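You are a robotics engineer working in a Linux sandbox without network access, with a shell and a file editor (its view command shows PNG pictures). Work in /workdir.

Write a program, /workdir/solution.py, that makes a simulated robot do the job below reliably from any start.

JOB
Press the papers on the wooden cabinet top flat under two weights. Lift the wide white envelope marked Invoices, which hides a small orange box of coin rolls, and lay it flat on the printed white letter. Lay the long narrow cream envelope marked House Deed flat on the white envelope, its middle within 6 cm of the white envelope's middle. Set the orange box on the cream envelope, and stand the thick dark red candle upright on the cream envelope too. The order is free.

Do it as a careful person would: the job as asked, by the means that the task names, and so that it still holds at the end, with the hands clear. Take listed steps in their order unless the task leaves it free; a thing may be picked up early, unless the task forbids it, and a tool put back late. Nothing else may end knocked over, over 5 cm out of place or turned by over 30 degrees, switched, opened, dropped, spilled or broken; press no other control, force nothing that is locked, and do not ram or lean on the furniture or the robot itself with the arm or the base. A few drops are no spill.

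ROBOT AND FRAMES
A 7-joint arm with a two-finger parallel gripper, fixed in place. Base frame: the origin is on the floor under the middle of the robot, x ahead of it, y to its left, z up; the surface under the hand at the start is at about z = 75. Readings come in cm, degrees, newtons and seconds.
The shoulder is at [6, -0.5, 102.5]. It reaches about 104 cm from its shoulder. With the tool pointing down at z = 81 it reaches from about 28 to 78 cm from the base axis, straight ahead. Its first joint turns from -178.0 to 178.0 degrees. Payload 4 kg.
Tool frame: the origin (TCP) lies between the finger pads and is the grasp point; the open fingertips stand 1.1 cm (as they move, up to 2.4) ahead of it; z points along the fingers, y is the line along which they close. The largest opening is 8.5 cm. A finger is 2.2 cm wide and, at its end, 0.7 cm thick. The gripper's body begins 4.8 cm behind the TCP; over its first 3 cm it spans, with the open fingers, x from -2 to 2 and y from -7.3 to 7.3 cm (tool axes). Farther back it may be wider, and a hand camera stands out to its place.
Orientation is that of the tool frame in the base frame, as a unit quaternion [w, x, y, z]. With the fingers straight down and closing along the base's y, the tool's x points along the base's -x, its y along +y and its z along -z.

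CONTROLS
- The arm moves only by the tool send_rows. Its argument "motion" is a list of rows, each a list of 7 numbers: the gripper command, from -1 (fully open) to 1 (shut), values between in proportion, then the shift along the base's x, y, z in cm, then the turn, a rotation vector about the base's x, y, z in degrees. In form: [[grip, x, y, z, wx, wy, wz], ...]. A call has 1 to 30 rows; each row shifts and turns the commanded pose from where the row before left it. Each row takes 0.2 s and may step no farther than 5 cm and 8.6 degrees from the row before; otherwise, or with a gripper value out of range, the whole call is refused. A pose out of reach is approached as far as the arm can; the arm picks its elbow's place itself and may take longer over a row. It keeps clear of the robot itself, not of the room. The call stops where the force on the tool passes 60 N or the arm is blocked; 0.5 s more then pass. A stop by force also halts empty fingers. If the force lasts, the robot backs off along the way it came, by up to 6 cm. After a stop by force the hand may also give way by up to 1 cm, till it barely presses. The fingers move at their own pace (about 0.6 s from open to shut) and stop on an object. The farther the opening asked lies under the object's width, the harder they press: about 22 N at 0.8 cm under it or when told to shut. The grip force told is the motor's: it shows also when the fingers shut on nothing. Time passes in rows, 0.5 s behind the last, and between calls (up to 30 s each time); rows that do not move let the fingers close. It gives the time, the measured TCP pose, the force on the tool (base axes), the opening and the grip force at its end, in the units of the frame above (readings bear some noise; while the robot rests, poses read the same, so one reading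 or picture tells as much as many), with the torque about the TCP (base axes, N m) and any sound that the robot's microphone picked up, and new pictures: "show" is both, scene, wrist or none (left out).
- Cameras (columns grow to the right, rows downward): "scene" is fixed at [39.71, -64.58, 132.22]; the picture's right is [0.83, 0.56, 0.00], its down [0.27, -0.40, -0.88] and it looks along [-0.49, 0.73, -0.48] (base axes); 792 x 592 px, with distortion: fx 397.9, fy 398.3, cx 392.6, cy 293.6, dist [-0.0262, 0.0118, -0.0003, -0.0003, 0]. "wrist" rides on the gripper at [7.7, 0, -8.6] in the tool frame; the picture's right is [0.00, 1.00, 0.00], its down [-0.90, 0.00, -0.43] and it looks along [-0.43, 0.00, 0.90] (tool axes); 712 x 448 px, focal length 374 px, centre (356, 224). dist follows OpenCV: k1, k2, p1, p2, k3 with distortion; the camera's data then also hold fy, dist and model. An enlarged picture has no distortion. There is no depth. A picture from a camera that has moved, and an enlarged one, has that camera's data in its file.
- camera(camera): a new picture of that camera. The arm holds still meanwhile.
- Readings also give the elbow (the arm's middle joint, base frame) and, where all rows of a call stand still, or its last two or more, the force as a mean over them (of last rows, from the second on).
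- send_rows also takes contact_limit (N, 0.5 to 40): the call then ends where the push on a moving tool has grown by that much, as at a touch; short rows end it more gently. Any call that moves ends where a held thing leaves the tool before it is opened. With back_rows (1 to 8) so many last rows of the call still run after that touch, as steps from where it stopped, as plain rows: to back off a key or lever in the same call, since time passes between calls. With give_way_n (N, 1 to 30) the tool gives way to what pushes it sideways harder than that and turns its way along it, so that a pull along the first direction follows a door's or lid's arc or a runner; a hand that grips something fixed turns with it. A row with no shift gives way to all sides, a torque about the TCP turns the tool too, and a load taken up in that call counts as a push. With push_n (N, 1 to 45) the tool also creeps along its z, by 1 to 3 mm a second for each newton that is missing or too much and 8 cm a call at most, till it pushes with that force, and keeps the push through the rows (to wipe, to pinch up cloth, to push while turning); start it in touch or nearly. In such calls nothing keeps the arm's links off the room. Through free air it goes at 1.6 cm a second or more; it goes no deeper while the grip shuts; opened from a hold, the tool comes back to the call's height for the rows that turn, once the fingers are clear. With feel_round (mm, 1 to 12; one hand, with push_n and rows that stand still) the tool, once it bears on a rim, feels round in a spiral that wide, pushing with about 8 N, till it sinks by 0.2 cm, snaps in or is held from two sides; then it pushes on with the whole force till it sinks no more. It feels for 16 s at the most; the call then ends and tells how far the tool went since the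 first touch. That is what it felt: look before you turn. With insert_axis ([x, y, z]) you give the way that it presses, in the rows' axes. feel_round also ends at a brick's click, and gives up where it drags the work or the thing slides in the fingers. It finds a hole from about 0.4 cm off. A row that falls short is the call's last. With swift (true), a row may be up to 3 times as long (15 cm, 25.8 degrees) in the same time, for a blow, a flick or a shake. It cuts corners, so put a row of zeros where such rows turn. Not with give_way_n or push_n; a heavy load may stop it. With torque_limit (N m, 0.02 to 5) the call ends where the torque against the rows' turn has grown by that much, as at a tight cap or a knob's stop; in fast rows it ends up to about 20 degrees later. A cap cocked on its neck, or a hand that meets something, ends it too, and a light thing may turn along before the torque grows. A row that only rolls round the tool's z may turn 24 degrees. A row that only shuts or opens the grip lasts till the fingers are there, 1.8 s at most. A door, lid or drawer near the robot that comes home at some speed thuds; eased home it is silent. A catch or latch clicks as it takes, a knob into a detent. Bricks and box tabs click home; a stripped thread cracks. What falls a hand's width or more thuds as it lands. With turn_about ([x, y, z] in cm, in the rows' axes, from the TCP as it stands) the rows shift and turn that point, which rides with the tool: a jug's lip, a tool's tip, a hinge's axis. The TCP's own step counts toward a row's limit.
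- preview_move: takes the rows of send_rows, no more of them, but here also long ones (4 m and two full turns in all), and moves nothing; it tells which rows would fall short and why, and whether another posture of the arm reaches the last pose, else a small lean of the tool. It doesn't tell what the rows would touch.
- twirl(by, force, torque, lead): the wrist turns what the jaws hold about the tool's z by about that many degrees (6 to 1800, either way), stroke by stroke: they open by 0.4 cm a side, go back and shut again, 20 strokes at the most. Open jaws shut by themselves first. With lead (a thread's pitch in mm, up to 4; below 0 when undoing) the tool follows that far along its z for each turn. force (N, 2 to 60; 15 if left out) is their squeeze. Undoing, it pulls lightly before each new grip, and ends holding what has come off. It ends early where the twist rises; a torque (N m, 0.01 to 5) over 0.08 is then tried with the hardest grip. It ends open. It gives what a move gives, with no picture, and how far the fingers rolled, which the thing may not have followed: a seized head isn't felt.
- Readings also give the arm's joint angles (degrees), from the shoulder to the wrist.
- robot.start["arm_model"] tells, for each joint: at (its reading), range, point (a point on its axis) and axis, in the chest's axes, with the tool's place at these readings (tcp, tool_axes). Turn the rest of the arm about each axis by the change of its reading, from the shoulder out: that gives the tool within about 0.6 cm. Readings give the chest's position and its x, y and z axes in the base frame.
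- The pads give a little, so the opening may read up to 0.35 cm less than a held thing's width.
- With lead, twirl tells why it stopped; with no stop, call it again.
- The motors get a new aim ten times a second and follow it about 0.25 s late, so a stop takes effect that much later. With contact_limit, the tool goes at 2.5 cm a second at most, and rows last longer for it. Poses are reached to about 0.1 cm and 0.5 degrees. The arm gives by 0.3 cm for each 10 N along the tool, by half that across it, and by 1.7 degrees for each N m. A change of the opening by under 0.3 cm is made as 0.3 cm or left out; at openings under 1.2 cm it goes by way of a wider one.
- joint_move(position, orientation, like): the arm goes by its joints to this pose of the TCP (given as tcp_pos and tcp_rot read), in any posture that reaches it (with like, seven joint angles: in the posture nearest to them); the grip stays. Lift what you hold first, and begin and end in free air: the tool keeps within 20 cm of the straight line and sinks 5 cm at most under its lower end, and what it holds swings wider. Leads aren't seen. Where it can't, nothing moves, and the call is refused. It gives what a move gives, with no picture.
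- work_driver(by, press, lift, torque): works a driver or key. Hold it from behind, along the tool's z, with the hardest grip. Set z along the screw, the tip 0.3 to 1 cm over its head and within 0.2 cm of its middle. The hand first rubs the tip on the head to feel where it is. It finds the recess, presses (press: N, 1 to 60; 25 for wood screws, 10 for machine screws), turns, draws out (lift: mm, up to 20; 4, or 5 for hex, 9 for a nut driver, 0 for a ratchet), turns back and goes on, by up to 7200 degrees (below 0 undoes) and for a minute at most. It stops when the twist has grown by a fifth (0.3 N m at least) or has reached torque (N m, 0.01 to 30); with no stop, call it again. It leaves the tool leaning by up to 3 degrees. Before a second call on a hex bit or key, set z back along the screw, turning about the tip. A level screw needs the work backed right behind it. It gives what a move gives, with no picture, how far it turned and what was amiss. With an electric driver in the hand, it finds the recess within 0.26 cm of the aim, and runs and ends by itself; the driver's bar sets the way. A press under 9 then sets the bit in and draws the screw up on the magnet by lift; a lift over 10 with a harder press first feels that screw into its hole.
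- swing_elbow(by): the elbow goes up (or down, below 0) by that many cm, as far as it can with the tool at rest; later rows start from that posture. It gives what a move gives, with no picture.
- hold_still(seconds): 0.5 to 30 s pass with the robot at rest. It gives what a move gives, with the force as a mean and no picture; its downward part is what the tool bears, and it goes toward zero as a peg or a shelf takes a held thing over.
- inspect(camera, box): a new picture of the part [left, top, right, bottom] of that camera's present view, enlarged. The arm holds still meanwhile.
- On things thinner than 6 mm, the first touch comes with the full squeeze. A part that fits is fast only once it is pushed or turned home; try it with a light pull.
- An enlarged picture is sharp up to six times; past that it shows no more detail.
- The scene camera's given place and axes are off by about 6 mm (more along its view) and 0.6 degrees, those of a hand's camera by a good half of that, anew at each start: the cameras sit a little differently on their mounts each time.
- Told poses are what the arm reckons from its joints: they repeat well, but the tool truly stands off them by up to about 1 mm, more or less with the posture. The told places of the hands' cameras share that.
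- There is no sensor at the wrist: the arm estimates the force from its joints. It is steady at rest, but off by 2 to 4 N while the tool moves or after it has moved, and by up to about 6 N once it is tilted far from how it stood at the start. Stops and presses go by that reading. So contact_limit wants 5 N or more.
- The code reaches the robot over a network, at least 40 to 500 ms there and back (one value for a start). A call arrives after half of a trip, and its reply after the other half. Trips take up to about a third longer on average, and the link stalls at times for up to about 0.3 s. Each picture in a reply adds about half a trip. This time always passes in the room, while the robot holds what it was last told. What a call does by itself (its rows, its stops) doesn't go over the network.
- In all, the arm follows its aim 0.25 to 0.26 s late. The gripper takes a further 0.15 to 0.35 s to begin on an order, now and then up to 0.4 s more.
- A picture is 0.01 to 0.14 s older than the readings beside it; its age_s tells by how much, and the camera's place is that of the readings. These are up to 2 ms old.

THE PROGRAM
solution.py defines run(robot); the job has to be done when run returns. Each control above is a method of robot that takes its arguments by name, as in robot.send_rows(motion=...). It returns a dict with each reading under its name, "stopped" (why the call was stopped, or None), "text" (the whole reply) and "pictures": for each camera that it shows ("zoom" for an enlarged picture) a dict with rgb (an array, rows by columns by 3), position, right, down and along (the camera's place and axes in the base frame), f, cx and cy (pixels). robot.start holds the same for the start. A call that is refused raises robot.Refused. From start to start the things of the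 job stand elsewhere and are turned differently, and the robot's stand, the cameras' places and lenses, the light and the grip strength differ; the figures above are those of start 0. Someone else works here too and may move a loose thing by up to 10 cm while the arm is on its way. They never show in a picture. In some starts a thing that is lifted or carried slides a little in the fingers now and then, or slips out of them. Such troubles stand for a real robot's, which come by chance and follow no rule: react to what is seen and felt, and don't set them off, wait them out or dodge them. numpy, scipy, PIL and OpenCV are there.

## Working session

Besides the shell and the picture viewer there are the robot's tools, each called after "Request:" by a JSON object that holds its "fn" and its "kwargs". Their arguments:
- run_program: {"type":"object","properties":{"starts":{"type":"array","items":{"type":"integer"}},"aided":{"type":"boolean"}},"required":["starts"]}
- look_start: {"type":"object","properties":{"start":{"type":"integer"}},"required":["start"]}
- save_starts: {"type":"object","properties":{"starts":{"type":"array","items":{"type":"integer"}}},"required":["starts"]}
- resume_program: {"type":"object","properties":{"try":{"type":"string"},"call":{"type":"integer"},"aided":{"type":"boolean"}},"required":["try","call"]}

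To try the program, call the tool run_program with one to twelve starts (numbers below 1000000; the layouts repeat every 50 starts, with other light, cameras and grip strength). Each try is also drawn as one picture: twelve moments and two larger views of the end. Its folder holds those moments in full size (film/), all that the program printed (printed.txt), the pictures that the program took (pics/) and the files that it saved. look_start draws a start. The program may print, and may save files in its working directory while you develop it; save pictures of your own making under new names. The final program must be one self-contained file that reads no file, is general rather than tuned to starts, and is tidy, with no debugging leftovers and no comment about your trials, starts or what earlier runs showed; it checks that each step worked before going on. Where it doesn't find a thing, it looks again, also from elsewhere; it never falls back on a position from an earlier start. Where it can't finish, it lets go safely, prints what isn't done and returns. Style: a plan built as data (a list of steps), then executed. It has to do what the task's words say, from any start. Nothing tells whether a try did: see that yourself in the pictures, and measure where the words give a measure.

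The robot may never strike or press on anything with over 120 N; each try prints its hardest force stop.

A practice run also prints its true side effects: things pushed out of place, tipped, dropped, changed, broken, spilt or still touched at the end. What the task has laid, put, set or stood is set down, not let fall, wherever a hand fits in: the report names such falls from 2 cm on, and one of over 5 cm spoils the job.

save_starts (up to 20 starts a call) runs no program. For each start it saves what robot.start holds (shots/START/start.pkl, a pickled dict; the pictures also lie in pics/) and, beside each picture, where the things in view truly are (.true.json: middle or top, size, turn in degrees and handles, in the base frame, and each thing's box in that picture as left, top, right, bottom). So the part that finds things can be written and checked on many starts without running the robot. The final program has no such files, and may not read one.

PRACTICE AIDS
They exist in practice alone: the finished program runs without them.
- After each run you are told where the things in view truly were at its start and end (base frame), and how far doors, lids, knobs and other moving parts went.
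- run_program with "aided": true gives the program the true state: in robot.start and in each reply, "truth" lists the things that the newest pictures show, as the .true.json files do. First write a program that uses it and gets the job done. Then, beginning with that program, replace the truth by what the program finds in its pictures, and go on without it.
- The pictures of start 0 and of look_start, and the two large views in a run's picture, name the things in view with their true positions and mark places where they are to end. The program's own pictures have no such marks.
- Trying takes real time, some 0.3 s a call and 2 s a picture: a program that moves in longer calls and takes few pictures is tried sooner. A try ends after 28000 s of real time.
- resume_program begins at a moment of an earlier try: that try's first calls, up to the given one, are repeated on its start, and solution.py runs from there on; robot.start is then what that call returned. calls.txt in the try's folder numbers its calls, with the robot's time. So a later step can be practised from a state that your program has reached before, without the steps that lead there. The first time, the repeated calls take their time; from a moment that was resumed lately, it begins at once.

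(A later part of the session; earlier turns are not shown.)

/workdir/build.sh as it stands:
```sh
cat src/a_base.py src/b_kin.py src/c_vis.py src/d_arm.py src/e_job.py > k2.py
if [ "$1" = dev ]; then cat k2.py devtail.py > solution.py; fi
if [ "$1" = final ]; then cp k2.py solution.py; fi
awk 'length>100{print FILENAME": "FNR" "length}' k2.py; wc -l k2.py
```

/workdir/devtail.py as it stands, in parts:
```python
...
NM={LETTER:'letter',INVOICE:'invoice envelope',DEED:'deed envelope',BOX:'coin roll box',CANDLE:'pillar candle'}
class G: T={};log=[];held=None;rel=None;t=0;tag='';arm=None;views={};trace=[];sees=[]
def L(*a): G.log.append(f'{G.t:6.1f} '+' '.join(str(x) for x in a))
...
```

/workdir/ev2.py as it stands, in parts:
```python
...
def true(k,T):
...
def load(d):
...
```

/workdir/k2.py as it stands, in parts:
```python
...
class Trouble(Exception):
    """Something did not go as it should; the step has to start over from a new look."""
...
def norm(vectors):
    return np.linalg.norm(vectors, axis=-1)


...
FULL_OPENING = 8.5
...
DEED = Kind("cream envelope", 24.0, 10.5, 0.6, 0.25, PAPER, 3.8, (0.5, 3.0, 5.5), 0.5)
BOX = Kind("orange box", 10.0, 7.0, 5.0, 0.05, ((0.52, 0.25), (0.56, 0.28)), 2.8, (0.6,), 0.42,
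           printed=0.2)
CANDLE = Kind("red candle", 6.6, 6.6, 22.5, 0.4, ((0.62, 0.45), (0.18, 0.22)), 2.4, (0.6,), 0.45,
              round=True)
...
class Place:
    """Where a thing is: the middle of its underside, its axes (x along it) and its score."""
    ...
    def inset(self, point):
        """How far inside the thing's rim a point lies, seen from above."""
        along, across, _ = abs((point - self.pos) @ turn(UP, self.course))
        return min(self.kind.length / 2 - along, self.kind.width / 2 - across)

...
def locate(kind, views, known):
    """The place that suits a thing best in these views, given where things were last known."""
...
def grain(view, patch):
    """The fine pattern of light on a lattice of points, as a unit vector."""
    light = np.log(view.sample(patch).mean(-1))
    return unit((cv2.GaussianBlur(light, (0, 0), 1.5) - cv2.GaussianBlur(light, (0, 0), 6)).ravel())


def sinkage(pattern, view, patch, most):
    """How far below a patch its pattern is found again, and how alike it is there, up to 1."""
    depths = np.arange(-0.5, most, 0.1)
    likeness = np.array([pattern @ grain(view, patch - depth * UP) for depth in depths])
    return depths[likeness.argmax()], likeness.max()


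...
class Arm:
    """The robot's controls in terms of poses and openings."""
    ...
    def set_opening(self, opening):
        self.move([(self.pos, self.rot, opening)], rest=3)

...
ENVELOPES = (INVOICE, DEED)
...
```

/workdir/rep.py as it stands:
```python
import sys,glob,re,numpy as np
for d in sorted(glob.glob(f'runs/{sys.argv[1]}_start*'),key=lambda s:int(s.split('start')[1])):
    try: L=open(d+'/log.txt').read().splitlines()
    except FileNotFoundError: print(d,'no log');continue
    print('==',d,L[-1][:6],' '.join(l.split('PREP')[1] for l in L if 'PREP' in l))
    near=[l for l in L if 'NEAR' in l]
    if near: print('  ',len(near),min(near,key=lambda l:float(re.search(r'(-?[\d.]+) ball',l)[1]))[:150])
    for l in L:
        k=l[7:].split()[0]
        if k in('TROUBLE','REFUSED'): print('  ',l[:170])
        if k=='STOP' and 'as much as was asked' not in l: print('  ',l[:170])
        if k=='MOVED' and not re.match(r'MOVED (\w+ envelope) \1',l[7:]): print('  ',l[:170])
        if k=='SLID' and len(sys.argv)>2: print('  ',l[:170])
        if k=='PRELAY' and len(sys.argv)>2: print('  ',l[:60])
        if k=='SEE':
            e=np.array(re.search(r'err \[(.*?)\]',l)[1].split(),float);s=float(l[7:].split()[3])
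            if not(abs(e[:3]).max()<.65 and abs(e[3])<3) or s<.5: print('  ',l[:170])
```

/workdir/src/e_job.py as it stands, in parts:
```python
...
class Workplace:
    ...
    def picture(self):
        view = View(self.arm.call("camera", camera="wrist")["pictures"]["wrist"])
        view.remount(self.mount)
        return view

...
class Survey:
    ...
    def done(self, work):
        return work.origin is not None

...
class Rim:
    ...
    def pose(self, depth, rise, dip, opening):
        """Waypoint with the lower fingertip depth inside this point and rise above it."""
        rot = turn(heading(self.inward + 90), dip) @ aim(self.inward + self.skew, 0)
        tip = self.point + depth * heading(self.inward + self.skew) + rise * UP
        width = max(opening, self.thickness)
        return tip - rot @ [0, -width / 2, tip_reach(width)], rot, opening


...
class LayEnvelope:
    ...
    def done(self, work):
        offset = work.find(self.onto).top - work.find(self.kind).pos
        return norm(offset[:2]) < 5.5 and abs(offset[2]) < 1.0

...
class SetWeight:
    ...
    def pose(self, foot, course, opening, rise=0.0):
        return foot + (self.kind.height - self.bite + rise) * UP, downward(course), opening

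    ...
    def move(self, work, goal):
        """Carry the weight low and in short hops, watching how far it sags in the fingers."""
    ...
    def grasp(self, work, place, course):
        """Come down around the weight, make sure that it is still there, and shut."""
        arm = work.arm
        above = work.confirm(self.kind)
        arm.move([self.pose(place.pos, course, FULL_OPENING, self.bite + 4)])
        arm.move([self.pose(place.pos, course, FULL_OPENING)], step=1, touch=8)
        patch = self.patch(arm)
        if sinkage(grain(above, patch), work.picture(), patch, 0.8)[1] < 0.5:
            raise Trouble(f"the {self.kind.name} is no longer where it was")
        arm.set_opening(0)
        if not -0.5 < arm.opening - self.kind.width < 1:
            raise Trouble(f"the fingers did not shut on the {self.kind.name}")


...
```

```bash
cd /workdir; python3 rep.py 023 x | grep -v -E "PRELAY|SLID deed" | cut -c1-150; for s in 4 19; do sed -n '/DO coin/,/TROUBLE/p' runs/023_start$s/log.txt | cut -c1-220; done
```

```text
== runs/023_start4  510.0  skew 0 course 91 route 4  skew 10 course 96 route 14
    302.8 MOVED coin roll box coin roll box [46.5, 18.0, 77.5] [45.8, 24.7, 77.5] 90.0 90.0 tcp [46.39 17.9  84.  ]
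    311.6 TROUBLE stopped in row 5: the force on the tool changed by as much as was asked; the commanded pose now lies on the row's line, as far along
    357.5 SLID coin roll box [ 0.09 -0.03  0.53] [47.4, 13.1, 79.7] 0 6.88
    368.5 SLID coin roll box [-0.05  0.04  0.52] [49.4, -1.2, 79.5] 1 6.88
    462.0 SLID pillar candle [-0.08  0.02  0.54] [47.7, 9.2, 88.5] 0 6.48
== runs/023_start6  429.5  skew 0 course 91 route 7  skew -5 course 126 route 12
== runs/023_start19  493.6  skew 0 course 91 route 6  skew 0 course 116 route 12
     23.9 SEE pillar 5 0.44 err [ 0.7 -0.1  0.   0. ] at [28.4 41.4 75. ] 15
    295.5 MOVED coin roll box coin roll box [31.5, 18.0, 77.5] [36.2, 13.7, 77.5] 90.0 90.0 tcp [31.45 17.78 83.92]
    303.9 TROUBLE stopped in row 5: the force on the tool changed by as much as was asked; the commanded pose now lies on the row's line, as far along
    397.9 SEE pillar 2 0.47 err [-0.03 -0.15 -0.01  0.  ] at [27.67 41.35 74.99] 14
== runs/023_start22  487.7  skew 0 course 86 route 8  skew 0 course 126 route 12
== runs/023_start25  497.9  skew 0 course 91 route 9  skew 10 course 126 route 11
     18.3 SEE pillar 5 0.57 err [ 0.66  0.03 -0.    0.  ] at [32.76 51.73 75.  ] 1
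== runs/023_start26  476.1  skew 0 course 91 route 6  skew 10 course 107 route 11
     18.5 SEE letter 5 0.80 err [-0.05  0.11 -0.68 -0.13] at [33.45 -4.89 74.32] 96
     18.5 SEE deed 5 0.85 err [ 0.05  0.25 -0.8  -0.07] at [37.55 63.25 79.8 ] 90
     85.3 SLID invoice envelope [ 0.27 -0.09  0.24] [33.7, 3.1, 84.7] 4 0.66
    314.2 SLID coin roll box [-0.02 -0.06  0.56] [32.5, 12.3, 79.8] 1 6.83
== runs/023_start27  454.3  skew 0 course 91 route 5  skew 10 course 111 route 17
== runs/023_start28  459.8  skew 0 course 91 route 5  skew 5 course 111 route 11
== runs/023_start29  471.8  skew 0 course 91 route 6  skew 5 course 121 route 12
     15.0 SEE pillar 5 0.53 err [-0.8  -0.07  0.    0.  ] at [29.3  46.33 75.  ] 7
     15.0 SEE invoice 5 0.82 err [-0.66  0.08  0.4   0.26] at [30.84 23.08 80.37] 90
     15.0 SEE deed 5 0.72 err [-0.66 -0.01  0.12  0.34] at [36.84 67.99 80.72] 90
    279.8 SLID coin roll box [ 0.02 -0.04  0.68] [35.2, 5.6, 79.7] 1 6.88
    365.8 SLID pillar candle [ 0.12 -0.15  2.91] [30.0, 46.4, 86.3] 0 6.6
    373.1 TROUBLE the red candle is slipping
 290.3 DO coin roll box
 300.4 SEE coin 1 0.68 err [-0.17 -0.12 -0.03 -0.08] at [46.33 17.88 74.97] 180
 302.8 MOVED coin roll box coin roll box [46.5, 18.0, 77.5] [45.8, 24.7, 77.5] 90.0 90.0 tcp [46.39 17.9  84.  ]
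 305.3 STOP coin roll box stopped in row 5: the force on the tool changed by as much as was asked; the commanded pose now lies on the ro [46.37 17.86 80.98]
 311.6 TROUBLE stopped in row 5: the force on the tool changed by as much as was asked; the commanded pose now lies on the row's line, as far along as the tool got
 328.5 DO coin roll box
 337.3 SEE coin 1 0.66 err [-0.22 -0.06 -0.03  0.01] at [45.58 24.64 74.97] 0
 343.4 SINK 0.8 [-0.    0.87] true -0.09
 346.5 HOLD coin roll box [-0.22  0.04 -0.02] 6.88 22.7
 348.7 SINK 4 [-0.    0.97] true -0.01
 350.9 SINK 4 [-0.1   0.98] true -0.03
 353.0 SINK 4 [0.1  0.97] true 0.11
 355.2 SINK 4 [-0.1   0.98] true -0.05
 357.5 SLID coin roll box [ 0.09 -0.03  0.53] [47.4, 13.1, 79.7] 0 6.88
 357.5 SINK 4 [0.5  0.97] true 0.6
 359.7 SINK 4 [-0.1   0.98] true 0.12
 361.9 SINK 4 [-0.1   0.96] true 0.27
 364.1 SINK 4 [0.1  0.97] true 0.41
 366.2 SINK 4 [-0.1   0.96] true 0.29
 368.5 SLID coin roll box [-0.05  0.04  0.52] [49.4, -1.2, 79.5] 1 6.88
 368.5 SINK 4 [0.5  0.94] true 0.82
 370.7 SINK 4 [-0.1   0.93] true 0.34
 372.9 SINK 4 [-0.1   0.94] true 0.47
 375.0 SINK 4 [0.1  0.94] true 0.54
 377.3 STOP coin roll box stopped in row 5: the force on the tool changed by as much as was asked; the commanded pose now lies on the ro [50.46 -9.62 79.9 ]
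 396.8 SEE coin 2 0.54 err [-0.13 -0.04 -0.04 -0.46] at [50.47 -9.74 76.26] 103
 402.9 SEE invoice 2 0.96 err [-0.15 -0.03 -0.13 -0.12] at [48.25 -4.33 74.89] 91
 402.9 SEE deed 2 0.82 err [-0.16 -0.03 -0.   -0.22] at [49.44 -4.73 75.7 ] 103
 419.8 SEE pillar 2 0.74 err [-0.14 -0.08 -0.    0.  ] at [45.86 40.62 75.  ] 175
 419.8 SEE invoice 2 0.96 err [-0.15 -0.03 -0.13 -0.12] at [48.25 -4.33 74.89] 91
 419.8 SEE deed 2 0.82 err [-0.15 -0.03 -0.   -0.15] at [49.45 -4.73 75.7 ] 103
 419.8 DO pillar candle
 426.3 SEE pillar 1 0.73 err [-0.07 -0.09 -0.01  0.  ] at [45.93 40.61 74.99] 173
 432.8 SINK 0.8 [0.2  0.94] true 0.02
 435.6 HOLD pillar candle [ 0.05 -0.    8.22] 6.48 22.4
 437.9 SINK 4 [-0.    0.98] true 0.01
 440.1 SINK 4 [-0.    0.99] true 0.03
 442.3 SINK 4 [0.1  0.99] true 0.06
 444.5 SINK 4 [-0.    0.99] true -0.01
 446.7 SINK 4 [-0.    0.99] true -0.03
 448.9 SINK 4 [-0.    0.99] true -0.03
 451.1 SINK 4 [-0.    0.98] true -0.03
 453.3 SINK 4 [-0.    0.96] true -0.05
 455.4 SINK 4 [-0.    0.96] true -0.03
 457.6 SINK 4 [-0.1   0.98] true -0.07
 459.8 SINK 4 [-0.    0.97] true 0.12
 462.0 SLID pillar candle [-0.08  0.02  0.54] [47.7, 9.2, 88.5] 0 6.48
 462.0 SINK 4 [0.4  0.97] true 0.5
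 464.2 SINK 4 [-0.    0.99] true 0.15
 466.5 SINK 4 [-0.    0.97] true 0.12
 468.6 SINK 4 [-0.    0.98] true 0.08
 471.0 STOP pillar candle stopped in row 5: the force on the tool changed by as much as was asked; the commanded pose now lies on the ro [48.2   0.65 96.35]
 489.4 SEE pillar 2 0.61 err [-0.19 -0.1  -0.03  0.  ] at [48.11  0.6  76.27] 103
 489.4 SEE invoice 2 0.91 err [-0.17 -0.02 -0.08 -0.14] at [48.43 -4.52 74.95] 91
 489.4 SEE deed 2 0.79 err [-0.09 -0.09  0.04 -0.33] at [49.61 -4.89 75.74] 103
 489.4 SEE invoice 2 0.92 err [-0.17 -0.01 -0.07 -0.11] at [48.43 -4.51 74.96] 91
 489.4 SEE invoice 2 0.92 err [-0.17 -0.01 -0.06 -0.11] at [48.43 -4.51 74.96] 91
 489.4 SEE deed 2 0.79 err [-0.1  -0.09  0.05 -0.34] at [49.6  -4.89 75.75] 103
 510.0 SEE coin 2 0.56 err [-0.19 -0.08  0.   -0.33] at [50.61 -9.88 76.3 ] 103
 510.0 SEE invoice 3 0.93 err [-0.18  0.01 -0.07 -0.08] at [48.42 -4.49 74.96] 91
 510.0 SEE deed 3 0.81 err [-0.09 -0.09  0.03 -0.33] at [49.61 -4.89 75.73] 103
 510.0 SEE pillar 4 0.63 err [-0.21 -0.1  -0.01  0.  ] at [48.09  0.6  76.29] 101
 510.0 SEE invoice 3 0.93 err [-0.18  0.01 -0.07 -0.08] at [48.42 -4.49 74.96] 91
 510.0 SEE deed 3 0.81 err [-0.09 -0.09  0.03 -0.33] at [49.61 -4.89 75.73] 103
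 510.0 END {'invoice': ([48.6, -4.5, 75.4], 0), 'letter': ([48.5, -5.0, 75.0], None), 'deed': ([49.7, -4.8, 76.0], 0), 'pillar': ([48.3, 0.7, 87.6], 0), 'coin': ([50.8, -9.8, 78.8], 0)}
 283.1 DO coin roll box
 293.4 SEE coin 1 0.63 err [ 0.   -0.17 -0.02  0.29] at [31.5  17.83 74.98] 0
 295.5 MOVED coin roll box coin roll box [31.5, 18.0, 77.5] [36.2, 13.7, 77.5] 90.0 90.0 tcp [31.45 17.78 83.92]
 297.8 STOP coin roll box stopped in row 5: the force on the tool changed by as much as was asked; the commanded pose now lies on the ro [31.42 17.84 81.02]
 303.9 TROUBLE stopped in row 5: the force on the tool changed by as much as was asked; the commanded pose now lies on the row's line, as far along as the tool got
 319.3 DO coin roll box
 325.5 SEE coin 1 0.63 err [ 0.51 -0.24 -0.02 -0.48] at [36.71 13.46 74.98] 180
 331.2 SINK 0.8 [0.2  0.91] true 0.0
 333.8 HOLD coin roll box [-0.25 -0.03  0.07] 6.88 36.2
 335.6 SINK 4 [-0.  1.] true 0.03
 337.6 SINK 4 [-0.1   0.98] true 0.09
 339.4 SINK 4 [-0.    0.98] true 0.08
 341.3 SINK 4 [0.1  0.98] true 0.2
 343.2 SINK 4 [-0.1   0.98] true 0.05
 345.1 SINK 4 [0.1  0.97] true 0.15
 347.1 SINK 4 [-0.    0.98] true 0.09
 348.9 SINK 4 [-0.    0.97] true 0.06
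 350.9 SINK 4 [0.1  0.97] true 0.03
 353.0 STOP coin roll box stopped in row 5: the force on the tool changed by as much as was asked; the commanded pose now lies on the ro [36.89 -9.24 78.91]
 372.1 SEE coin 2 0.59 err [ 0.05 -0.28 -0.15 -0.26] at [37.05 -9.68 76.15] 125
 380.8 SEE invoice 2 0.93 err [-0.1  -0.13 -0.12  0.24] at [33.3  -4.93 74.9 ] 91
 386.4 SEE deed 2 0.62 err [-0.1  -0.2  -0.18 -0.16] at [34.   -5.1  75.52] 125
 397.9 SEE pillar 2 0.47 err [-0.03 -0.15 -0.01  0.  ] at [27.67 41.35 74.99] 14
 397.9 SEE invoice 2 0.93 err [-0.12 -0.11 -0.16  0.22] at [33.28 -4.91 74.87] 91
 410.4 SEE deed 2 0.62 err [-0.09 -0.21 -0.22 -0.19] at [34.01 -5.11 75.48] 125
 410.4 DO pillar candle
 420.5 SEE pillar 1 0.69 err [-0.06  0.05 -0.01  0.  ] at [27.64 41.55 74.99] 10
 426.5 SINK 0.8 [0.3  0.84] true 0.02
 428.9 HOLD pillar candle [ 0.06 -0.05  8.22] 6.53 36.2
 430.8 SINK 4 [0.1  0.98] true 0.05
 432.7 SINK 4 [-0.1   0.98] true -0.08
 434.6 SINK 4 [-0.    0.99] true -0.02
 436.5 SINK 4 [-0.    0.99] true 0.05
 438.4 SINK 4 [-0.    0.98] true 0.04
 440.3 SINK 4 [-0.    0.99] true 0.03
 442.1 SINK 4 [-0.    0.99] true 0.02
 444.0 SINK 4 [-0.1   0.98] true -0.02
 445.9 SINK 4 [0.1  0.96] true 0.12
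 447.7 SINK 4 [-0.    0.98] true 0.01
 449.6 SINK 4 [-0.    0.99] true -0.0
 451.4 SINK 4 [-0.1   0.99] true 0.03
 453.3 SINK 4 [0.1  0.92] true 0.1
 455.2 SINK 4 [-0.1   0.91] true -0.01
 457.1 SINK 4 [-0.    0.99] true 0.07
 459.0 SINK 4 [-0.    0.97] true 0.09
 461.0 STOP pillar candle stopped in row 5: the force on the tool changed by as much as was asked; the commanded pose now lies on the ro [30.99 -0.62 95.86]
 475.6 SEE pillar 2 0.58 err [-0.   -0.19 -0.24  0.  ] at [30.9  -0.69 76.06] 128
 475.6 SEE invoice 2 0.88 err [-0.08 -0.13 -0.07 -0.05] at [33.52 -5.03 74.95] 91
 475.6 SEE deed 2 0.51 err [-0.14 -0.13 -0.1  -0.44] at [34.26 -5.23 75.6 ] 125
 475.6 SEE invoice 2 0.88 err [-0.08 -0.13 -0.05 -0.02] at [33.52 -5.03 74.97] 91
 475.6 SEE invoice 2 0.88 err [-0.08 -0.13 -0.05 -0.01] at [33.52 -5.03 74.98] 91
 475.6 SEE deed 2 0.51 err [-0.15 -0.13 -0.06 -0.45] at [34.25 -5.23 75.64] 125
 493.6 SEE coin 2 0.59 err [-0.09 -0.2  -0.07  0.38] at [37.21 -9.8  76.23] 124
 493.6 SEE invoice 2 0.88 err [-0.08 -0.13 -0.05 -0.01] at [33.52 -5.03 74.98] 91
 493.6 SEE deed 2 0.51 err [-0.16 -0.14 -0.05 -0.47] at [34.24 -5.24 75.65] 125
 493.6 SEE pillar 3 0.59 err [ 0.02 -0.16 -0.06  0.  ] at [30.92 -0.66 76.24] 127
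 493.6 SEE invoice 2 0.88 err [-0.08 -0.13 -0.05 -0.01] at [33.52 -5.03 74.98] 91
 493.6 SEE deed 2 0.51 err [-0.16 -0.14 -0.04 -0.47] at [34.24 -5.24 75.66] 125
 493.6 END {'invoice': ([33.6, -4.9, 75.4], 0), 'letter': ([33.5, -5.0, 75.0], None), 'deed': ([34.4, -5.1, 76.0], 0), 'pillar': ([30.9, -0.5, 87.6], 0), 'coin': ([37.3, -9.6, 78.8], 0)}
```

```bash
cd /workdir && python3 - <<'E'
p='src/e_job.py';s=open(p).read()
old=s[s.index("        arm.move([self.pose(place.pos, course, FULL_OPENING, self.bite + 4)])"):s.index("        arm.set_opening(0)\n")]
new='''        for rise in (self.bite + 3, 0):
            arm.move([self.pose(place.pos, course, FULL_OPENING, rise)], step=1, touch=8)
            patch = self.patch(arm, rise)
            if sinkage(grain(above, patch), work.picture(), patch, 0.8)[1] < 0.5:
                raise Trouble(f"the {self.kind.name} is no longer where it was")
'''
s=s.replace(old,new)
s=s.replace("Come down around the weight, make sure that it is still there, and shut.","Come down around the weight, making sure that it is still there, and shut.")
open(p,'w').write(s)
E
sh build.sh dev; cat > t37.py <<'E'
import glob,re,sys,numpy as np
R={}
for f in sorted(sum((glob.glob(f'runs/{b}_start*/log.txt') for b in sys.argv[1:]),[])):
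    seen=False
    for l in open(f):
        if 'ORIGIN' in l: seen=True;sc=np.array(re.findall(r'\[(.*?)\]',l)[-1].split(),float);[R.setdefault('survey '+n,[]).append((s,f[5:-8],5)) for n,s in zip(('letter','pillar','invoice','deed'),sc)]
        if ' SEE ' in l and seen:
            w=l[7:].split();e=np.array(re.search(r'err \[(.*?)\]',l)[1].split(),float)
            if int(w[2])>1: R.setdefault(w[1]+(' ok' if abs(e[:2]).max()<1 and abs(e[3])<4 else ' BAD'),[]).append((float(w[3]),f[5:-8],int(w[2])))
for k,r in sorted(R.items()):
    m={}
    for s,d,n in sorted(r,reverse='BAD' in k): m.setdefault(d,(s,n))
    print(k,len(r),' '.join('%.2f:%s/%d'%(s,d.replace('_start','-'),n) for d,(s,n) in list(m.items())[:7]))
E
python3 t37.py 019 021 022 023
```

```text
1131 k2.py
coin ok 110 0.42:019-1/2 0.44:021-15/2 0.44:022-15/2 0.45:019-8/2 0.46:022-3/2 0.49:021-18/2 0.50:019-10/2
deed BAD 4 0.68:021-14/2
deed ok 301 0.51:023-19/2 0.58:021-18/2 0.59:021-17/2 0.61:021-15/2 0.62:023-22/2 0.62:023-28/3 0.63:023-25/2
invoice ok 296 0.55:021-14/2 0.81:021-18/2 0.81:023-26/2 0.83:023-28/2 0.84:023-19/2 0.84:023-6/2 0.85:021-15/2
letter ok 33 0.93:021-17/3 0.93:021-18/3 0.93:023-19/2 0.94:019-24/2 0.94:022-15/3 0.95:021-12/3 0.95:021-15/3
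pillar ok 98 0.47:023-19/2 0.52:021-15/2 0.54:021-18/2 0.55:022-15/2 0.56:023-28/2 0.57:019-9/2 0.58:019-5/2
survey deed 33 0.64:019-8/5 0.65:022-0/5 0.67:019-5/5 0.72:019-9/5 0.74:021-18/5 0.74:023-25/5 0.76:019-1/5
survey invoice 33 0.86:019-7/5 0.87:021-17/5 0.88:021-11/5 0.88:021-18/5 0.88:023-19/5 0.88:023-28/5 0.89:019-1/5
survey letter 33 0.77:023-19/5 0.79:019-24/5 0.80:021-14/5 0.80:021-16/5 0.80:021-17/5 0.80:022-14/5 0.80:023-28/5
survey pillar 33 0.51:023-19/5 0.54:023-28/5 0.58:021-17/5 0.59:019-1/5 0.59:023-26/5 0.61:023-6/5 0.62:023-25/5
```

```bash
cd /workdir && cat > t38.py <<'E'
# best false score of each kind (rivals far from the truth), multi-view sees
from ev2 import *
import os,k2
from multiprocessing import Pool
def job(d):
    out=[];done=set()
    try: S=load(d)
    except Exception: return out
    for s in S:
        k=s['kind'];key=(k.name,tuple(v[0] for v in s['views']))
        if len(s['views'])<2 or not s['known'] or key in done or k.name[:3] not in sys.argv[1]: continue
        done.add(key);t=true(k,s['truth'])
        if t is None: continue
        vs=s['mk']();al=[];f=k2.fit
        def spy(*a,**kw):
            r=f(*a,**kw);al.append(r[0][0]);return r
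        k2.fit=spy
        for sh in ((0,9,0),(7,-6,0)):
            q=s['known'][k];locate(k,vs,{**s['known'],k:Place(k,q.pos+sh,q.rot)})
        k2.fit=f
        bad=[p for p in al if norm((p.pos-t.pos)[:2])>(5 if not k.flat else 12)]
        b=max(bad,key=lambda p:p.score) if bad else None
        if b: out.append((k.name,b.score,d[5:],round(s['t']),b.pos-s['origin']))
    return out
if __name__=='__main__':
    ds=[d for d in sorted(glob.glob('runs/02[123]_start*')) if os.path.exists(d+'/dev.pkl')]
    R=sum(Pool(2).map(job,ds,1),[])
    for k in (BOX,CANDLE,DEED):
        r=sorted((x for x in R if x[0]==k.name),key=lambda x:-x[1])
        print(k.name,len(r),np.percentile([x[1] for x in r],[50,90]) if r else '')
        for x in r[:4]: print('   %.2f'%x[1],*x[2:])
E
export OMP_NUM_THREADS=1; time timeout 570 python3 t38.py 'ora red'
```

```text
orange box 84 [0.21 0.29]
   0.37 023_start28 287 [-4.91 10.18  0.  ]
   0.32 021_start23 431 [ 7.77 -8.18  0.61]
   0.31 021_start13 274 [ 1.2  23.03 -0.01]
   0.30 023_start22 284 [ 1.2 23.   0. ]
red candle 64 [0.28 0.33]
   0.47 022_start3 485 [ 2.51 12.23 -0.  ]
   0.37 023_start4 510 [  2.11 -13.61   0.  ]
   0.34 021_start15 394 [ 2.56 53.44  0.  ]
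   0.34 021_start23 431 [ 13.26 -26.2    0.  ]
cream envelope 0 
real	3m14.436s
user	5m56.516s
sys	0m3.938s
```

```bash
cd /workdir && cat > inject.py <<'E'

# ---- development only: emulate a slip near the rim of the stack
_move=Arm.move;_rng=np.random.default_rng();_trig={BOX:_rng.uniform(-5,2),CANDLE:_rng.uniform(-4,2)}
def move(s,wps,**o):
    k=next((k for k in _trig if NM[k]==G.tag),None)
    if k and s.holds and o=={'step':1}:
        foot=G.work.places[k].pos
        ins=max(G.work.places[p].inset(foot) for p in ENVELOPES)
        if ins>_trig[k]:
            del _trig[k];L('INJECT',k.name,round(ins,1))
            s.robot.send_rows(motion=[[1-2*(k.width+.35)/8.5,0,0,0,0,0,0]]*4+[[1,0,0,0,0,0,0]]*4,show='none')
    _move(s,wps,**o)
Arm.move=move
E
cat k2.py devtail.py inject.py > solution.py; python3 -c "import solution"
```

```text
(no output)
```

Request:
{"fn": "run_program", "kwargs": {"starts": [64,65,50,52,54,57], "aided": true}}

```text
start 64: the program ran to its end; ended at 457 s after 235 calls; force stops 0; side effects: none; picture: runs/024_start64/film.png
truly, at the start (base frame, cm): invoice envelope middle [31.5, 18.0, 80.3], turned 0.0 degrees; letter middle [33.5, -5.0, 75.0], its own corners [[27.7, -16.5, 75.0], [41.6, -15.0, 75.0], [39.3, 6.5, 75.0], [25.4, 5.0, 75.0]], 100% lying open; deed envelope middle [37.5, 63.0, 80.9], turned 90.0 degrees; pillar candle middle [30.6, 42.8, 86.2], turned -136.0 degrees; framed lake photo middle [54.5, -7.2, 88.3], turned -97.0 degrees; small framed photo middle [52.0, 26.7, 86.2], turned -85.0 degrees; black award plaque middle [48.5, 38.9, 86.2], turned -92.0 degrees; pale blue award panel middle [53.1, -22.4, 87.7], turned -100.0 degrees; book middle [47.2, 34.8, 78.7], turned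 -93.0 degrees; book middle [46.9, 35.2, 76.2], turned -93.0 degrees
truly, at the end (base frame, cm): invoice envelope middle [32.4, -8.6, 75.4], turned -6.0 degrees; letter middle [33.0, -6.6, 75.0], its own corners [[26.2, -17.5, 75.0], [40.2, -17.2, 75.0], [39.7, 4.4, 75.0], [25.7, 4.1, 75.0]], 100% lying open; deed envelope middle [33.7, -9.0, 76.1], turned 103.0 degrees; coin roll box middle [36.4, -10.2, 78.8], turned 19.0 degrees; pillar candle middle [31.6, -1.6, 87.6], turned -139.0 degrees; framed lake photo middle [54.5, -7.2, 88.3], turned -97.0 degrees; pale blue award panel middle [53.1, -22.4, 87.7], turned -100.0 degrees
truly, parts that move: hutch third door turns from 0 (shut) to 95 (open) degrees: 0 at the start, 0 to 0 on the way, 0 at the end; lateral file upper drawer slides from 0 (shut) to 360 (open) mm: 0 at the start, 0 to 0 on the way, 0 at the end; hutch second door turns from 0 (shut) to 95 (open) degrees: 0 at the start, 0 to 0 on the way, 0 at the end
While trying to lay the cream envelope on the white one: the arm finds no free way.
The papers lie stacked under both weights.

start 65: the program ran to its end; ended at 582 s after 276 calls; force stops 0; side effects: none; picture: runs/024_start65/film.png
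truly, at the start (base frame, cm): invoice envelope middle [31.5, 23.0, 80.3], turned 0.0 degrees; letter middle [33.5, 0.0, 75.0], its own corners [[27.7, -11.5, 75.0], [41.6, -10.0, 75.0], [39.3, 11.5, 75.0], [25.4, 10.0, 75.0]], 100% lying open; deed envelope middle [37.5, 68.0, 80.9], turned 90.0 degrees; pillar candle middle [27.9, 46.7, 86.2], turned -1.0 degrees; small framed photo middle [52.0, 31.7, 86.2], turned -85.0 degrees; framed lake photo middle [54.5, -2.2, 88.3], turned -97.0 degrees; black award plaque middle [48.5, 43.9, 86.2], turned -92.0 degrees; book middle [47.2, 39.8, 78.7], turned -93.0 degrees; book middle [46.9, 40.2, 76.2], turned -93.0 degrees; pale blue award panel middle [53.1, -17.4, 87.7], turned -100.0 degrees
truly, at the end (base frame, cm): invoice envelope middle [33.5, -4.1, 75.4], turned -4.0 degrees; letter middle [32.1, -2.7, 75.0], its own corners [[25.1, -13.5, 75.0], [39.1, -13.6, 75.0], [39.2, 8.0, 75.0], [25.2, 8.1, 75.0]], 100% lying open; deed envelope middle [33.4, -4.0, 76.0], turned 134.0 degrees; coin roll box middle [37.0, -7.7, 78.8], turned 44.0 degrees; pillar candle middle [28.5, 1.6, 87.6], turned -3.0 degrees; framed lake photo middle [54.5, -2.2, 88.3], turned -97.0 degrees; pale blue award panel middle [53.1, -17.4, 87.7], turned -100.0 degrees; small framed photo middle [52.0, 31.7, 86.2], turned -85.0 degrees
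truly, parts that move: lateral file upper drawer slides from 0 (shut) to 360 (open) mm: 0 at the start, 0 to 0 on the way, 0 at the end
The papers lie stacked under both weights.

start 50: the program ran to its end; ended at 908 s after 421 calls; force stops 0; side effects: pillar candle tipped; picture: runs/024_start50/film.png
truly, at the start (base frame, cm): invoice envelope middle [31.5, 28.0, 80.3], turned 0.0 degrees; letter middle [33.5, 5.0, 75.0], its own corners [[27.7, -6.5, 75.0], [41.6, -5.0, 75.0], [39.3, 16.5, 75.0], [25.4, 15.0, 75.0]], 100% lying open; deed envelope middle [37.5, 73.0, 80.9], turned 90.0 degrees; pillar candle middle [30.4, 53.3, 86.2], turned -31.0 degrees; small framed photo middle [52.0, 36.7, 86.2], turned -85.0 degrees; hutch third door middle [42.8, 40.6, 151.0], turned to 0.0 degrees (shut 0.0, open 95.0); black award plaque middle [48.5, 48.9, 86.2], turned -92.0 degrees
truly, at the end (base frame, cm): invoice envelope middle [32.3, 1.8, 75.4], turned -5.0 degrees; letter middle [33.0, 2.9, 75.0], its own corners [[26.3, -8.1, 75.0], [40.3, -7.8, 75.0], [39.8, 13.8, 75.0], [25.8, 13.5, 75.0]], 100% lying open; deed envelope middle [33.0, 3.1, 76.0], turned 139.0 degrees; coin roll box middle [37.8, 2.3, 78.8], turned 54.0 degrees; pillar candle middle [31.4, 29.5, 78.3], turned -9.0 degrees; framed lake photo middle [54.5, 2.8, 88.3], turned -97.0 degrees; pale blue award panel middle [53.1, -12.4, 87.7], turned -100.0 degrees; hutch fourth door middle [42.8, 1.2, 151.0], turned to 0.0 degrees (shut 0.0, open 95.0)
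truly, parts that move: hutch third door turns from 0 (shut) to 95 (open) degrees: 0 at the start, 0 to 0 on the way, 0 at the end; hutch fourth door turns from 0 (shut) to 95 (open) degrees: 0 at the start, 0 to 0 on the way, 0 at the end; lateral file upper drawer slides from 0 (shut) to 360 (open) mm: 0 at the start, 0 to 0 on the way, 0 at the end; hutch second door turns from 0 (shut) to 95 (open) degrees: 0 at the start, 0 to 0 on the way, 0 at the end
While trying to stand the candle on the cream envelope: the red candle is not in the hand as it was.
While trying to stand the candle on the cream envelope: the red candle is not to be seen.
While trying to stand the candle on the cream envelope: the red candle is not to be seen.
While trying to stand the candle on the cream envelope: the red candle is not to be seen.
While trying to stand the candle on the cream envelope: the red candle is not to be seen.
While trying to stand the candle on the cream envelope: the red candle is not to be seen.
While trying to stand the candle on the cream envelope: the red candle is not to be seen.
Not done: stand the candle on the cream envelope.

start 52: the program ran to its end; ended at 892 s after 395 calls; force stops 0; side effects: pillar candle tipped; pillar candle on the floor; pillar candle was dropped, not set down; pillar candle was let fall 83 cm into its place; picture: runs/024_start52/film.png
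truly, at the start (base frame, cm): invoice envelope middle [31.5, 23.0, 80.3], turned 0.0 degrees; letter middle [33.5, 0.0, 75.0], its own corners [[27.7, -11.5, 75.0], [41.6, -10.0, 75.0], [39.3, 11.5, 75.0], [25.4, 10.0, 75.0]], 100% lying open; deed envelope middle [37.5, 68.0, 80.9], turned 90.0 degrees; coin roll box middle [31.5, 23.0, 77.5], turned 90.0 degrees; pillar candle middle [28.4, 44.2, 86.2], turned -132.0 degrees; framed lake photo middle [54.5, -2.2, 88.3], turned -97.0 degrees; hutch fourth door middle [42.8, -3.8, 151.0], turned to 0.0 degrees (shut 0.0, open 95.0); pale blue award panel middle [53.1, -17.4, 87.7], turned -100.0 degrees; small framed photo middle [52.0, 31.7, 86.2], turned -85.0 degrees
truly, at the end (base frame, cm): invoice envelope middle [33.3, -1.5, 75.4], turned -1.0 degrees; letter middle [33.3, -1.2, 75.0], its own corners [[27.1, -12.5, 75.0], [41.1, -11.5, 75.0], [39.5, 10.0, 75.0], [25.6, 9.0, 75.0]], 100% lying open; deed envelope middle [33.9, -1.8, 76.0], turned 122.0 degrees; coin roll box middle [36.8, -4.6, 78.8], turned 33.0 degrees; pillar candle middle [-3.4, 55.0, 3.4], turned -142.0 degrees; framed lake photo middle [54.5, -2.2, 88.3], turned -97.0 degrees; hutch fourth door middle [42.8, -3.8, 151.0], turned to 0.0 degrees (shut 0.0, open 95.0); pale blue award panel middle [53.1, -17.4, 87.7], turned -100.0 degrees
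truly, parts that move: hutch fourth door turns from 0 (shut) to 95 (open) degrees: 0 at the start, 0 to 0 on the way, 0 at the end; hutch third door turns from 0 (shut) to 95 (open) degrees: 0 at the start, 0 to 0 on the way, 0 at the end; lateral file upper drawer slides from 0 (shut) to 360 (open) mm: 0 at the start, 0 to 0 on the way, 0 at the end; hutch second door turns from 0 (shut) to 95 (open) degrees: 0 at the start, 0 to 0 on the way, 0 at the end
While trying to stand the candle on the cream envelope: the red candle is not in the hand as it was.
While trying to stand the candle on the cream envelope: the red candle is not to be seen.
While trying to stand the candle on the cream envelope: the red candle is not to be seen.
While trying to stand the candle on the cream envelope: the red candle is not to be seen.
While trying to stand the candle on the cream envelope: the red candle is not to be seen.
While trying to stand the candle on the cream envelope: the red candle is not to be seen.
While trying to stand the candle on the cream envelope: the red candle is not to be seen.
Not done: stand the candle on the cream envelope.

start 54: the program ran to its end; ended at 520 s after 236 calls; force stops 0; side effects: none; picture: runs/024_start54/film.png
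truly, at the start (base frame, cm): invoice envelope middle [46.5, 18.0, 80.3], turned 0.0 degrees; letter middle [48.5, -5.0, 75.0], its own corners [[42.7, -16.5, 75.0], [56.6, -15.0, 75.0], [54.3, 6.5, 75.0], [40.4, 5.0, 75.0]], 100% lying open; deed envelope middle [52.5, 63.0, 80.9], turned 90.0 degrees; pillar candle middle [46.0, 40.7, 86.2], turned -139.0 degrees; framed lake photo middle [69.5, -7.2, 88.3], turned -97.0 degrees; hutch fourth door middle [57.8, -8.8, 151.0], turned to 0.0 degrees (shut 0.0, open 95.0); pale blue award panel middle [68.1, -22.4, 87.7], turned -100.0 degrees
truly, at the end (base frame, cm): invoice envelope middle [48.4, -7.3, 75.4], turned -1.0 degrees; letter middle [48.3, -6.9, 75.0], its own corners [[42.4, -18.4, 75.0], [56.3, -17.0, 75.0], [54.2, 4.5, 75.0], [40.2, 3.1, 75.0]], 100% lying open; deed envelope middle [49.6, -8.4, 76.0], turned 97.0 degrees; coin roll box middle [50.4, -10.8, 78.8], turned 8.0 degrees; pillar candle middle [47.8, -1.7, 87.6], turned -138.0 degrees; framed lake photo middle [69.5, -7.2, 88.3], turned -97.0 degrees; pale blue award panel middle [68.1, -22.4, 87.7], turned -100.0 degrees; hutch fourth door middle [57.8, -8.8, 151.0], turned to 0.0 degrees (shut 0.0, open 95.0)
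truly, parts that move: hutch fourth door turns from 0 (shut) to 95 (open) degrees: 0 at the start, 0 to 0 on the way, 0 at the end; hutch third door turns from 0 (shut) to 95 (open) degrees: 0 at the start, 0 to 0 on the way, 0 at the end; chair backrest turns from 0 (shut) to 25 (open) degrees: -0 at the start, -0 to -0 on the way, -0 at the end; lateral file upper drawer slides from 0 (shut) to 360 (open) mm: 0 at the start, 0 to 0 on the way, 0 at the end
The papers lie stacked under both weights.

start 57: the program ran to its end; ended at 916 s after 401 calls; force stops 0; side effects: pillar candle tipped; pillar candle on the floor; pillar candle was dropped, not set down; picture: runs/024_start57/film.png
truly, at the start (base frame, cm): invoice envelope middle [36.5, 23.0, 80.3], turned 0.0 degrees; letter middle [38.5, 0.0, 75.0], its own corners [[32.7, -11.5, 75.0], [46.6, -10.0, 75.0], [44.3, 11.5, 75.0], [30.4, 10.0, 75.0]], 100% lying open; deed envelope middle [42.5, 68.0, 80.9], turned 90.0 degrees; pillar candle middle [32.7, 39.6, 86.2], turned -74.0 degrees; black award plaque middle [53.5, 43.9, 86.2], turned -92.0 degrees; small framed photo middle [57.0, 31.7, 86.2], turned -85.0 degrees; book middle [52.2, 39.8, 78.7], turned -93.0 degrees
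truly, at the end (base frame, cm): invoice envelope middle [37.6, -1.6, 75.4], turned 4.0 degrees; letter middle [38.3, -1.3, 75.0], its own corners [[32.3, -12.7, 75.0], [46.2, -11.4, 75.0], [44.3, 10.1, 75.0], [30.3, 8.8, 75.0]], 100% lying open; deed envelope middle [36.4, -0.8, 76.0], turned 131.0 degrees; coin roll box middle [38.8, -2.1, 78.8], turned 37.0 degrees; pillar candle middle [17.3, 36.7, 3.3], turned -154.0 degrees; framed lake photo middle [59.5, -2.2, 88.3], turned -97.0 degrees; hutch fourth door middle [47.8, -3.8, 151.0], turned to 0.0 degrees (shut 0.0, open 95.0)
truly, parts that move: hutch third door turns from 0 (shut) to 95 (open) degrees: 0 at the start, 0 to 0 on the way, 0 at the end; hutch fourth door turns from 0 (shut) to 95 (open) degrees: 0 at the start, 0 to 0 on the way, 0 at the end; lateral file upper drawer slides from 0 (shut) to 360 (open) mm: 0 at the start, 0 to 0 on the way, 0 at the end; hutch second door turns from 0 (shut) to 95 (open) degrees: 0 at the start, 0 to 0 on the way, 0 at the end
While trying to set the orange box on the cream envelope: the orange box is slipping.
While trying to set the orange box on the cream envelope: stopped in row 4: the held thing left the tool; the commanded pose is now the measured one.
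While trying to stand the candle on the cream envelope: the red candle is not in the hand as it was.
While trying to stand the candle on the cream envelope: the red candle is not to be seen.
While trying to stand the candle on the cream envelope: the red candle is not to be seen.
While trying to stand the candle on the cream envelope: the red candle is not to be seen.
While trying to stand the candle on the cream envelope: the red candle is not to be seen.
While trying to stand the candle on the cream envelope: the red candle is not to be seen.
While trying to stand the candle on the cream envelope: the red candle is not to be seen.
Not done: stand the candle on the cream envelope.
```

```bash
cd /workdir && for s in 50 52 57 54 64 65; do echo == $s; awk '/INJECT/{c=9} c&&c--' runs/024_start$s/log.txt | grep -v -E "MOVED.*(letter|invoice)|SEE" | cut -c1-135; done
```

```text
== 50
 297.4 INJECT orange box -1.2
 301.8 MOVED coin roll box deed envelope [33.8, 5.2, 76.0] [33.3, 3.1, 76.0] 144.0 137.0 tcp [34.07 16.57 80.31]
 301.8 SLID coin roll box [-0.08 -0.02  2.44] [34.3, 16.5, 77.9] 4 6.97
 301.8 SINK 4 [2.7  0.88] true 2.3
 303.3 SINK 4 [-0.    0.99] true -0.38
 304.9 SINK 4 [-0.    0.98] true -0.38
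 306.4 SINK 4 [-0.1   0.98] true -0.46
 416.1 INJECT red candle 0.8
 421.1 SINK 4 [-0.4   0.21] true 10.78
 427.4 TROUBLE the red candle is not in the hand as it was
== 52
 306.6 INJECT orange box -2.2
 311.2 MOVED coin roll box deed envelope [34.1, -0.3, 76.0] [33.9, -1.7, 76.0] 123.0 121.0 tcp [32.94 14.61 80.2 ]
 311.2 SLID coin roll box [ 0.03 -0.02  2.7 ] [33.0, 14.6, 77.5] 0 6.88
 311.2 SINK 4 [2.6  0.95] true 2.68
 312.9 SINK 4 [0.1  0.99] true 0.15
 314.6 SINK 4 [-0.1   0.99] true -0.01
 316.2 SINK 4 [-0.    0.98] true 0.11
 426.2 INJECT red candle 1.3
 430.9 SINK 4 [-0.5   0.25] true 85.62
 437.4 TROUBLE the red candle is not in the hand as it was
== 57
 330.4 INJECT orange box -3.3
 335.3 MOVED coin roll box deed envelope [35.9, 1.7, 76.0] [35.6, -0.3, 76.0] 127.0 126.0 tcp [37.13 14.71 80.26]
 335.3 SLID coin roll box [ 0.02 -0.03  2.77] [37.2, 14.7, 77.5] 0 6.89
 335.3 SINK 4 [2.8  0.96] true 2.75
 337.0 SINK 4 [-0.1   0.99] true -0.03
 339.1 MOVED coin roll box deed envelope [35.5, -0.5, 76.0] [35.9, -0.5, 77.9] 126.0 130.0 tcp [37.41 11.81 83.02]
 339.1 STOP coin roll box stopped in row 4: the held thing left the tool; the commanded pose is now the measured one [37.41 11.81 83.02
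 473.4 INJECT red candle 1.6
 478.1 SINK 4 [-0.5   0.22] true 85.75
 484.7 TROUBLE the red candle is not in the hand as it was
== 54
 330.2 INJECT orange box -3.0
 336.1 MOVED coin roll box deed envelope [49.8, -5.4, 76.0] [49.4, -8.1, 76.0] 99.0 98.0 tcp [47.27  9.62 80.19]
 336.1 SLID coin roll box [0.11 0.   2.64] [47.5, 9.5, 77.5] 0 6.93
 336.1 SINK 4 [2.4  0.92] true 2.59
 338.6 SINK 4 [0.1  0.99] true 0.2
 341.1 SINK 4 [-0.    0.99] true 0.16
 343.5 SINK 4 [0.1  0.99] true 0.15
 457.7 INJECT red candle -2.2
 464.0 SLID pillar candle [0.69 0.06 2.59] [47.7, 6.5, 86.4] 3 6.49
 464.0 SINK 4 [2.   0.76] true 2.6
 466.4 SINK 4 [0.1  0.98] true 0.59
 468.9 SINK 4 [-0.    0.99] true 0.47
 471.4 SINK 4 [-0.    0.98] true 0.45
 473.9 SINK 4 [-0.1   0.99] true 0.5
 476.3 STOP pillar candle stopped in row 4: the force on the tool changed by as much as was asked; the commanded pose now lies on the r
 477.7 STOP pillar candle stopped in row 2: the force on the tool changed by as much as was asked; the commanded pose now lies on the r
== 64
 325.5 INJECT orange box 2.9
 330.1 MOVED coin roll box deed envelope [34.8, -5.4, 76.0] [33.5, -8.6, 78.2] 110.0 103.0 tcp [33.98  3.75 80.37]
 330.1 SLID coin roll box [ 0.05 -0.19  1.77] [33.8, 3.7, 78.5] 12 7.28
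 330.1 SINK 4 [2.4  0.77] true 1.87
 331.6 MOVED coin roll box deed envelope [33.5, -8.6, 78.2] [33.5, -9.1, 76.0] 103.0 102.0 tcp [34.    3.52 82.62]
 331.6 SINK 4 [0.1  0.99] true -0.58
 333.2 SINK 4 [-0.    0.97] true -0.71
 413.9 INJECT red candle -2.1
 418.5 SLID pillar candle [0.94 0.26 2.9 ] [32.1, 6.3, 86.6] 7 6.48
 418.5 SINK 4 [2.   0.76] true 2.58
 419.9 SINK 4 [0.1  0.97] true 0.78
 421.5 SINK 4 [-0.1   0.98] true 0.54
 423.3 SINK 4 [0.1  0.96] true 0.68
 424.9 SINK 4 [-0.    0.97] true 0.63
 426.4 STOP pillar candle stopped in row 3: the force on the tool changed by as much as was asked; the commanded pose now lies on the r
 427.5 STOP pillar candle stopped in row 2: the force on the tool changed by as much as was asked; the commanded pose now lies on the r
== 65
 327.8 INJECT orange box 2.2
 333.4 MOVED coin roll box deed envelope [33.6, 0.2, 76.0] [32.9, -3.4, 76.1] 138.0 134.0 tcp [34.63  8.56 80.48]
 333.4 SLID coin roll box [ 0.08 -0.32  2.07] [34.7, 8.2, 78.4] 14 7.33
 333.4 SINK 4 [2.1  0.72] true 1.97
 335.6 SINK 4 [-0.    0.99] true -0.12
 337.8 SINK 4 [0.1  0.99] true -0.1
 340.5 SLID coin roll box [0.1  0.07 0.4 ] [35.8, 2.5, 80.1] 9 7.08
 527.3 INJECT red candle -2.7
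 532.7 SLID pillar candle [0.67 0.18 2.66] [28.6, 12.7, 86.5] 6 6.47
 532.7 SINK 4 [2.1  0.47] true 2.65
 534.7 SINK 4 [-0.    0.99] true 0.59
 536.8 SINK 4 [-0.    0.95] true 0.64
 539.0 SINK 4 [-0.    0.94] true 0.57
 541.1 SINK 4 [-0.    0.87] true 0.62
 543.3 SINK 4 [-0.    0.97] true 0.55
 545.3 STOP pillar candle stopped in row 3: the force on the tool changed by as much as was asked; the commanded pose now lies on the r
```

```bash
cd /workdir && sed -n '/DO coin/,/DO pillar/p' runs/024_start57/log.txt | grep -v -E "MOVED.*(letter|invoice)|SINK 4 \[-?0\.[01]? +(0\.9|1\.)" | cut -c1-150; grep -h "SINK 0.8" runs/024*/log.txt | awk '{print $5}' | tr -d ']' | sort -n | tr '\n' ' '
```

```text
 258.8 DO coin roll box
 273.3 SEE coin 1 0.69 err [-0.   -0.01 -0.01  0.05] at [36.5  22.99 74.99] 0
 276.6 SINK 0.8 [0.1  0.98] true 0.01
 280.0 SINK 0.8 [-0.    0.83] true -0.0
 282.1 HOLD coin roll box [-0.13  0.06  0.02] 6.89 36.5
 284.4 SLID coin roll box [ 0.06 -0.08  3.06] [36.5, 23.2, 77.5] 0 6.89
 284.4 SINK 4 [3.2  0.95] true 3.06
 285.7 STOP coin roll box stopped in row 2: the force on the tool changed by as much as was asked; the commanded pose now lies on the ro [36.42 23.15 
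 292.0 TROUBLE the orange box is slipping
 298.6 SEE coin 2 0.70 err [-0.19 -0.01 -0.04 -0.03] at [36.31 23.19 74.96] 180
 308.4 SEE invoice 2 0.94 err [-0.08  0.05 -0.09  0.42] at [37.42  0.65 74.93] 94
 311.3 SEE deed 2 0.84 err [-0.12  0.   -0.07 -0.09] at [35.78  1.7  75.63] 127
 311.3 DO coin roll box
 316.4 SEE coin 1 0.73 err [-0.13 -0.03 -0.03  0.08] at [36.37 23.17 74.97] 0
 319.8 SINK 0.8 [-0.    0.99] true -0.02
 323.1 SINK 0.8 [-0.    0.89] true -0.04
 325.2 HOLD coin roll box [-0.09  0.03 -0.01] 6.89 36.9
 330.4 INJECT orange box -3.3
 335.3 MOVED coin roll box deed envelope [35.9, 1.7, 76.0] [35.6, -0.3, 76.0] 127.0 126.0 tcp [37.13 14.71 80.26]
 335.3 SLID coin roll box [ 0.02 -0.03  2.77] [37.2, 14.7, 77.5] 0 6.89
 335.3 SINK 4 [2.8  0.96] true 2.75
 339.1 MOVED coin roll box deed envelope [35.5, -0.5, 76.0] [35.9, -0.5, 77.9] 126.0 130.0 tcp [37.41 11.81 83.02]
 339.1 STOP coin roll box stopped in row 4: the held thing left the tool; the commanded pose is now the measured one [37.41 11.81 83.02]
 345.4 TROUBLE stopped in row 4: the held thing left the tool; the commanded pose is now the measured one
 355.4 SEE coin 2 0.59 err [-0.07  0.03 -0.4   1.67] at [37.33 13.83 75.  ] 163
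 355.4 DO coin roll box
 360.2 SEE coin 1 0.65 err [ 0.15  0.11 -0.39 -0.42] at [37.55 13.91 75.01] 161
 363.6 SINK 0.8 [-0.    0.97] true -0.45
 366.9 SINK 0.8 [-0.2   0.89] true -0.34
 369.6 HOLD coin roll box [-0.01  0.03 -0.3 ] 7.24 34.1
 371.8 MOVED coin roll box deed envelope [36.2, -0.4, 78.3] [36.4, -0.8, 76.0] 131.0 131.0 tcp [37.31 13.83 80.3 ]
 371.8 SLID coin roll box [0.04 0.03 0.4 ] [37.3, 13.9, 80.2] 1 6.89
 371.8 SINK 4 [0.5  0.92] true 0.09
 383.7 STOP coin roll box stopped in row 4: the force on the tool changed by as much as was asked; the commanded pose now lies on the ro [38.84 -2.3  
 400.3 SEE coin 2 0.63 err [-0.05 -0.05 -0.08  0.3 ] at [38.85 -2.35 76.22] 127
 406.0 SEE invoice 2 0.85 err [-0.17  0.02 -0.11  0.45] at [37.53 -1.68 74.92] 94
 413.0 SEE deed 2 0.82 err [-0.12 -0.   -0.02  0.11] at [36.28 -0.8  75.68] 131
 421.3 SEE pillar 2 0.73 err [-0.16  0.04 -0.02  0.  ] at [32.54 39.64 74.98] 158
 421.3 SEE invoice 4 0.93 err [-0.18  0.03 -0.06  0.49] at [37.52 -1.67 74.97] 94
 440.8 SEE deed 2 0.81 err [-0.13  0.01 -0.02  0.14] at [36.27 -0.79 75.68] 131
 440.8 DO pillar candle
0.83 0.84 0.85 0.85 0.88 0.88 0.89 0.89 0.89 0.89 0.9 0.91 0.91 0.92 0.92 0.92 0.94 0.94 0.94 0.97 0.97 0.97 0.98 0.98 0.98 0.98 0.98 0.98 0.99 0.99 
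```

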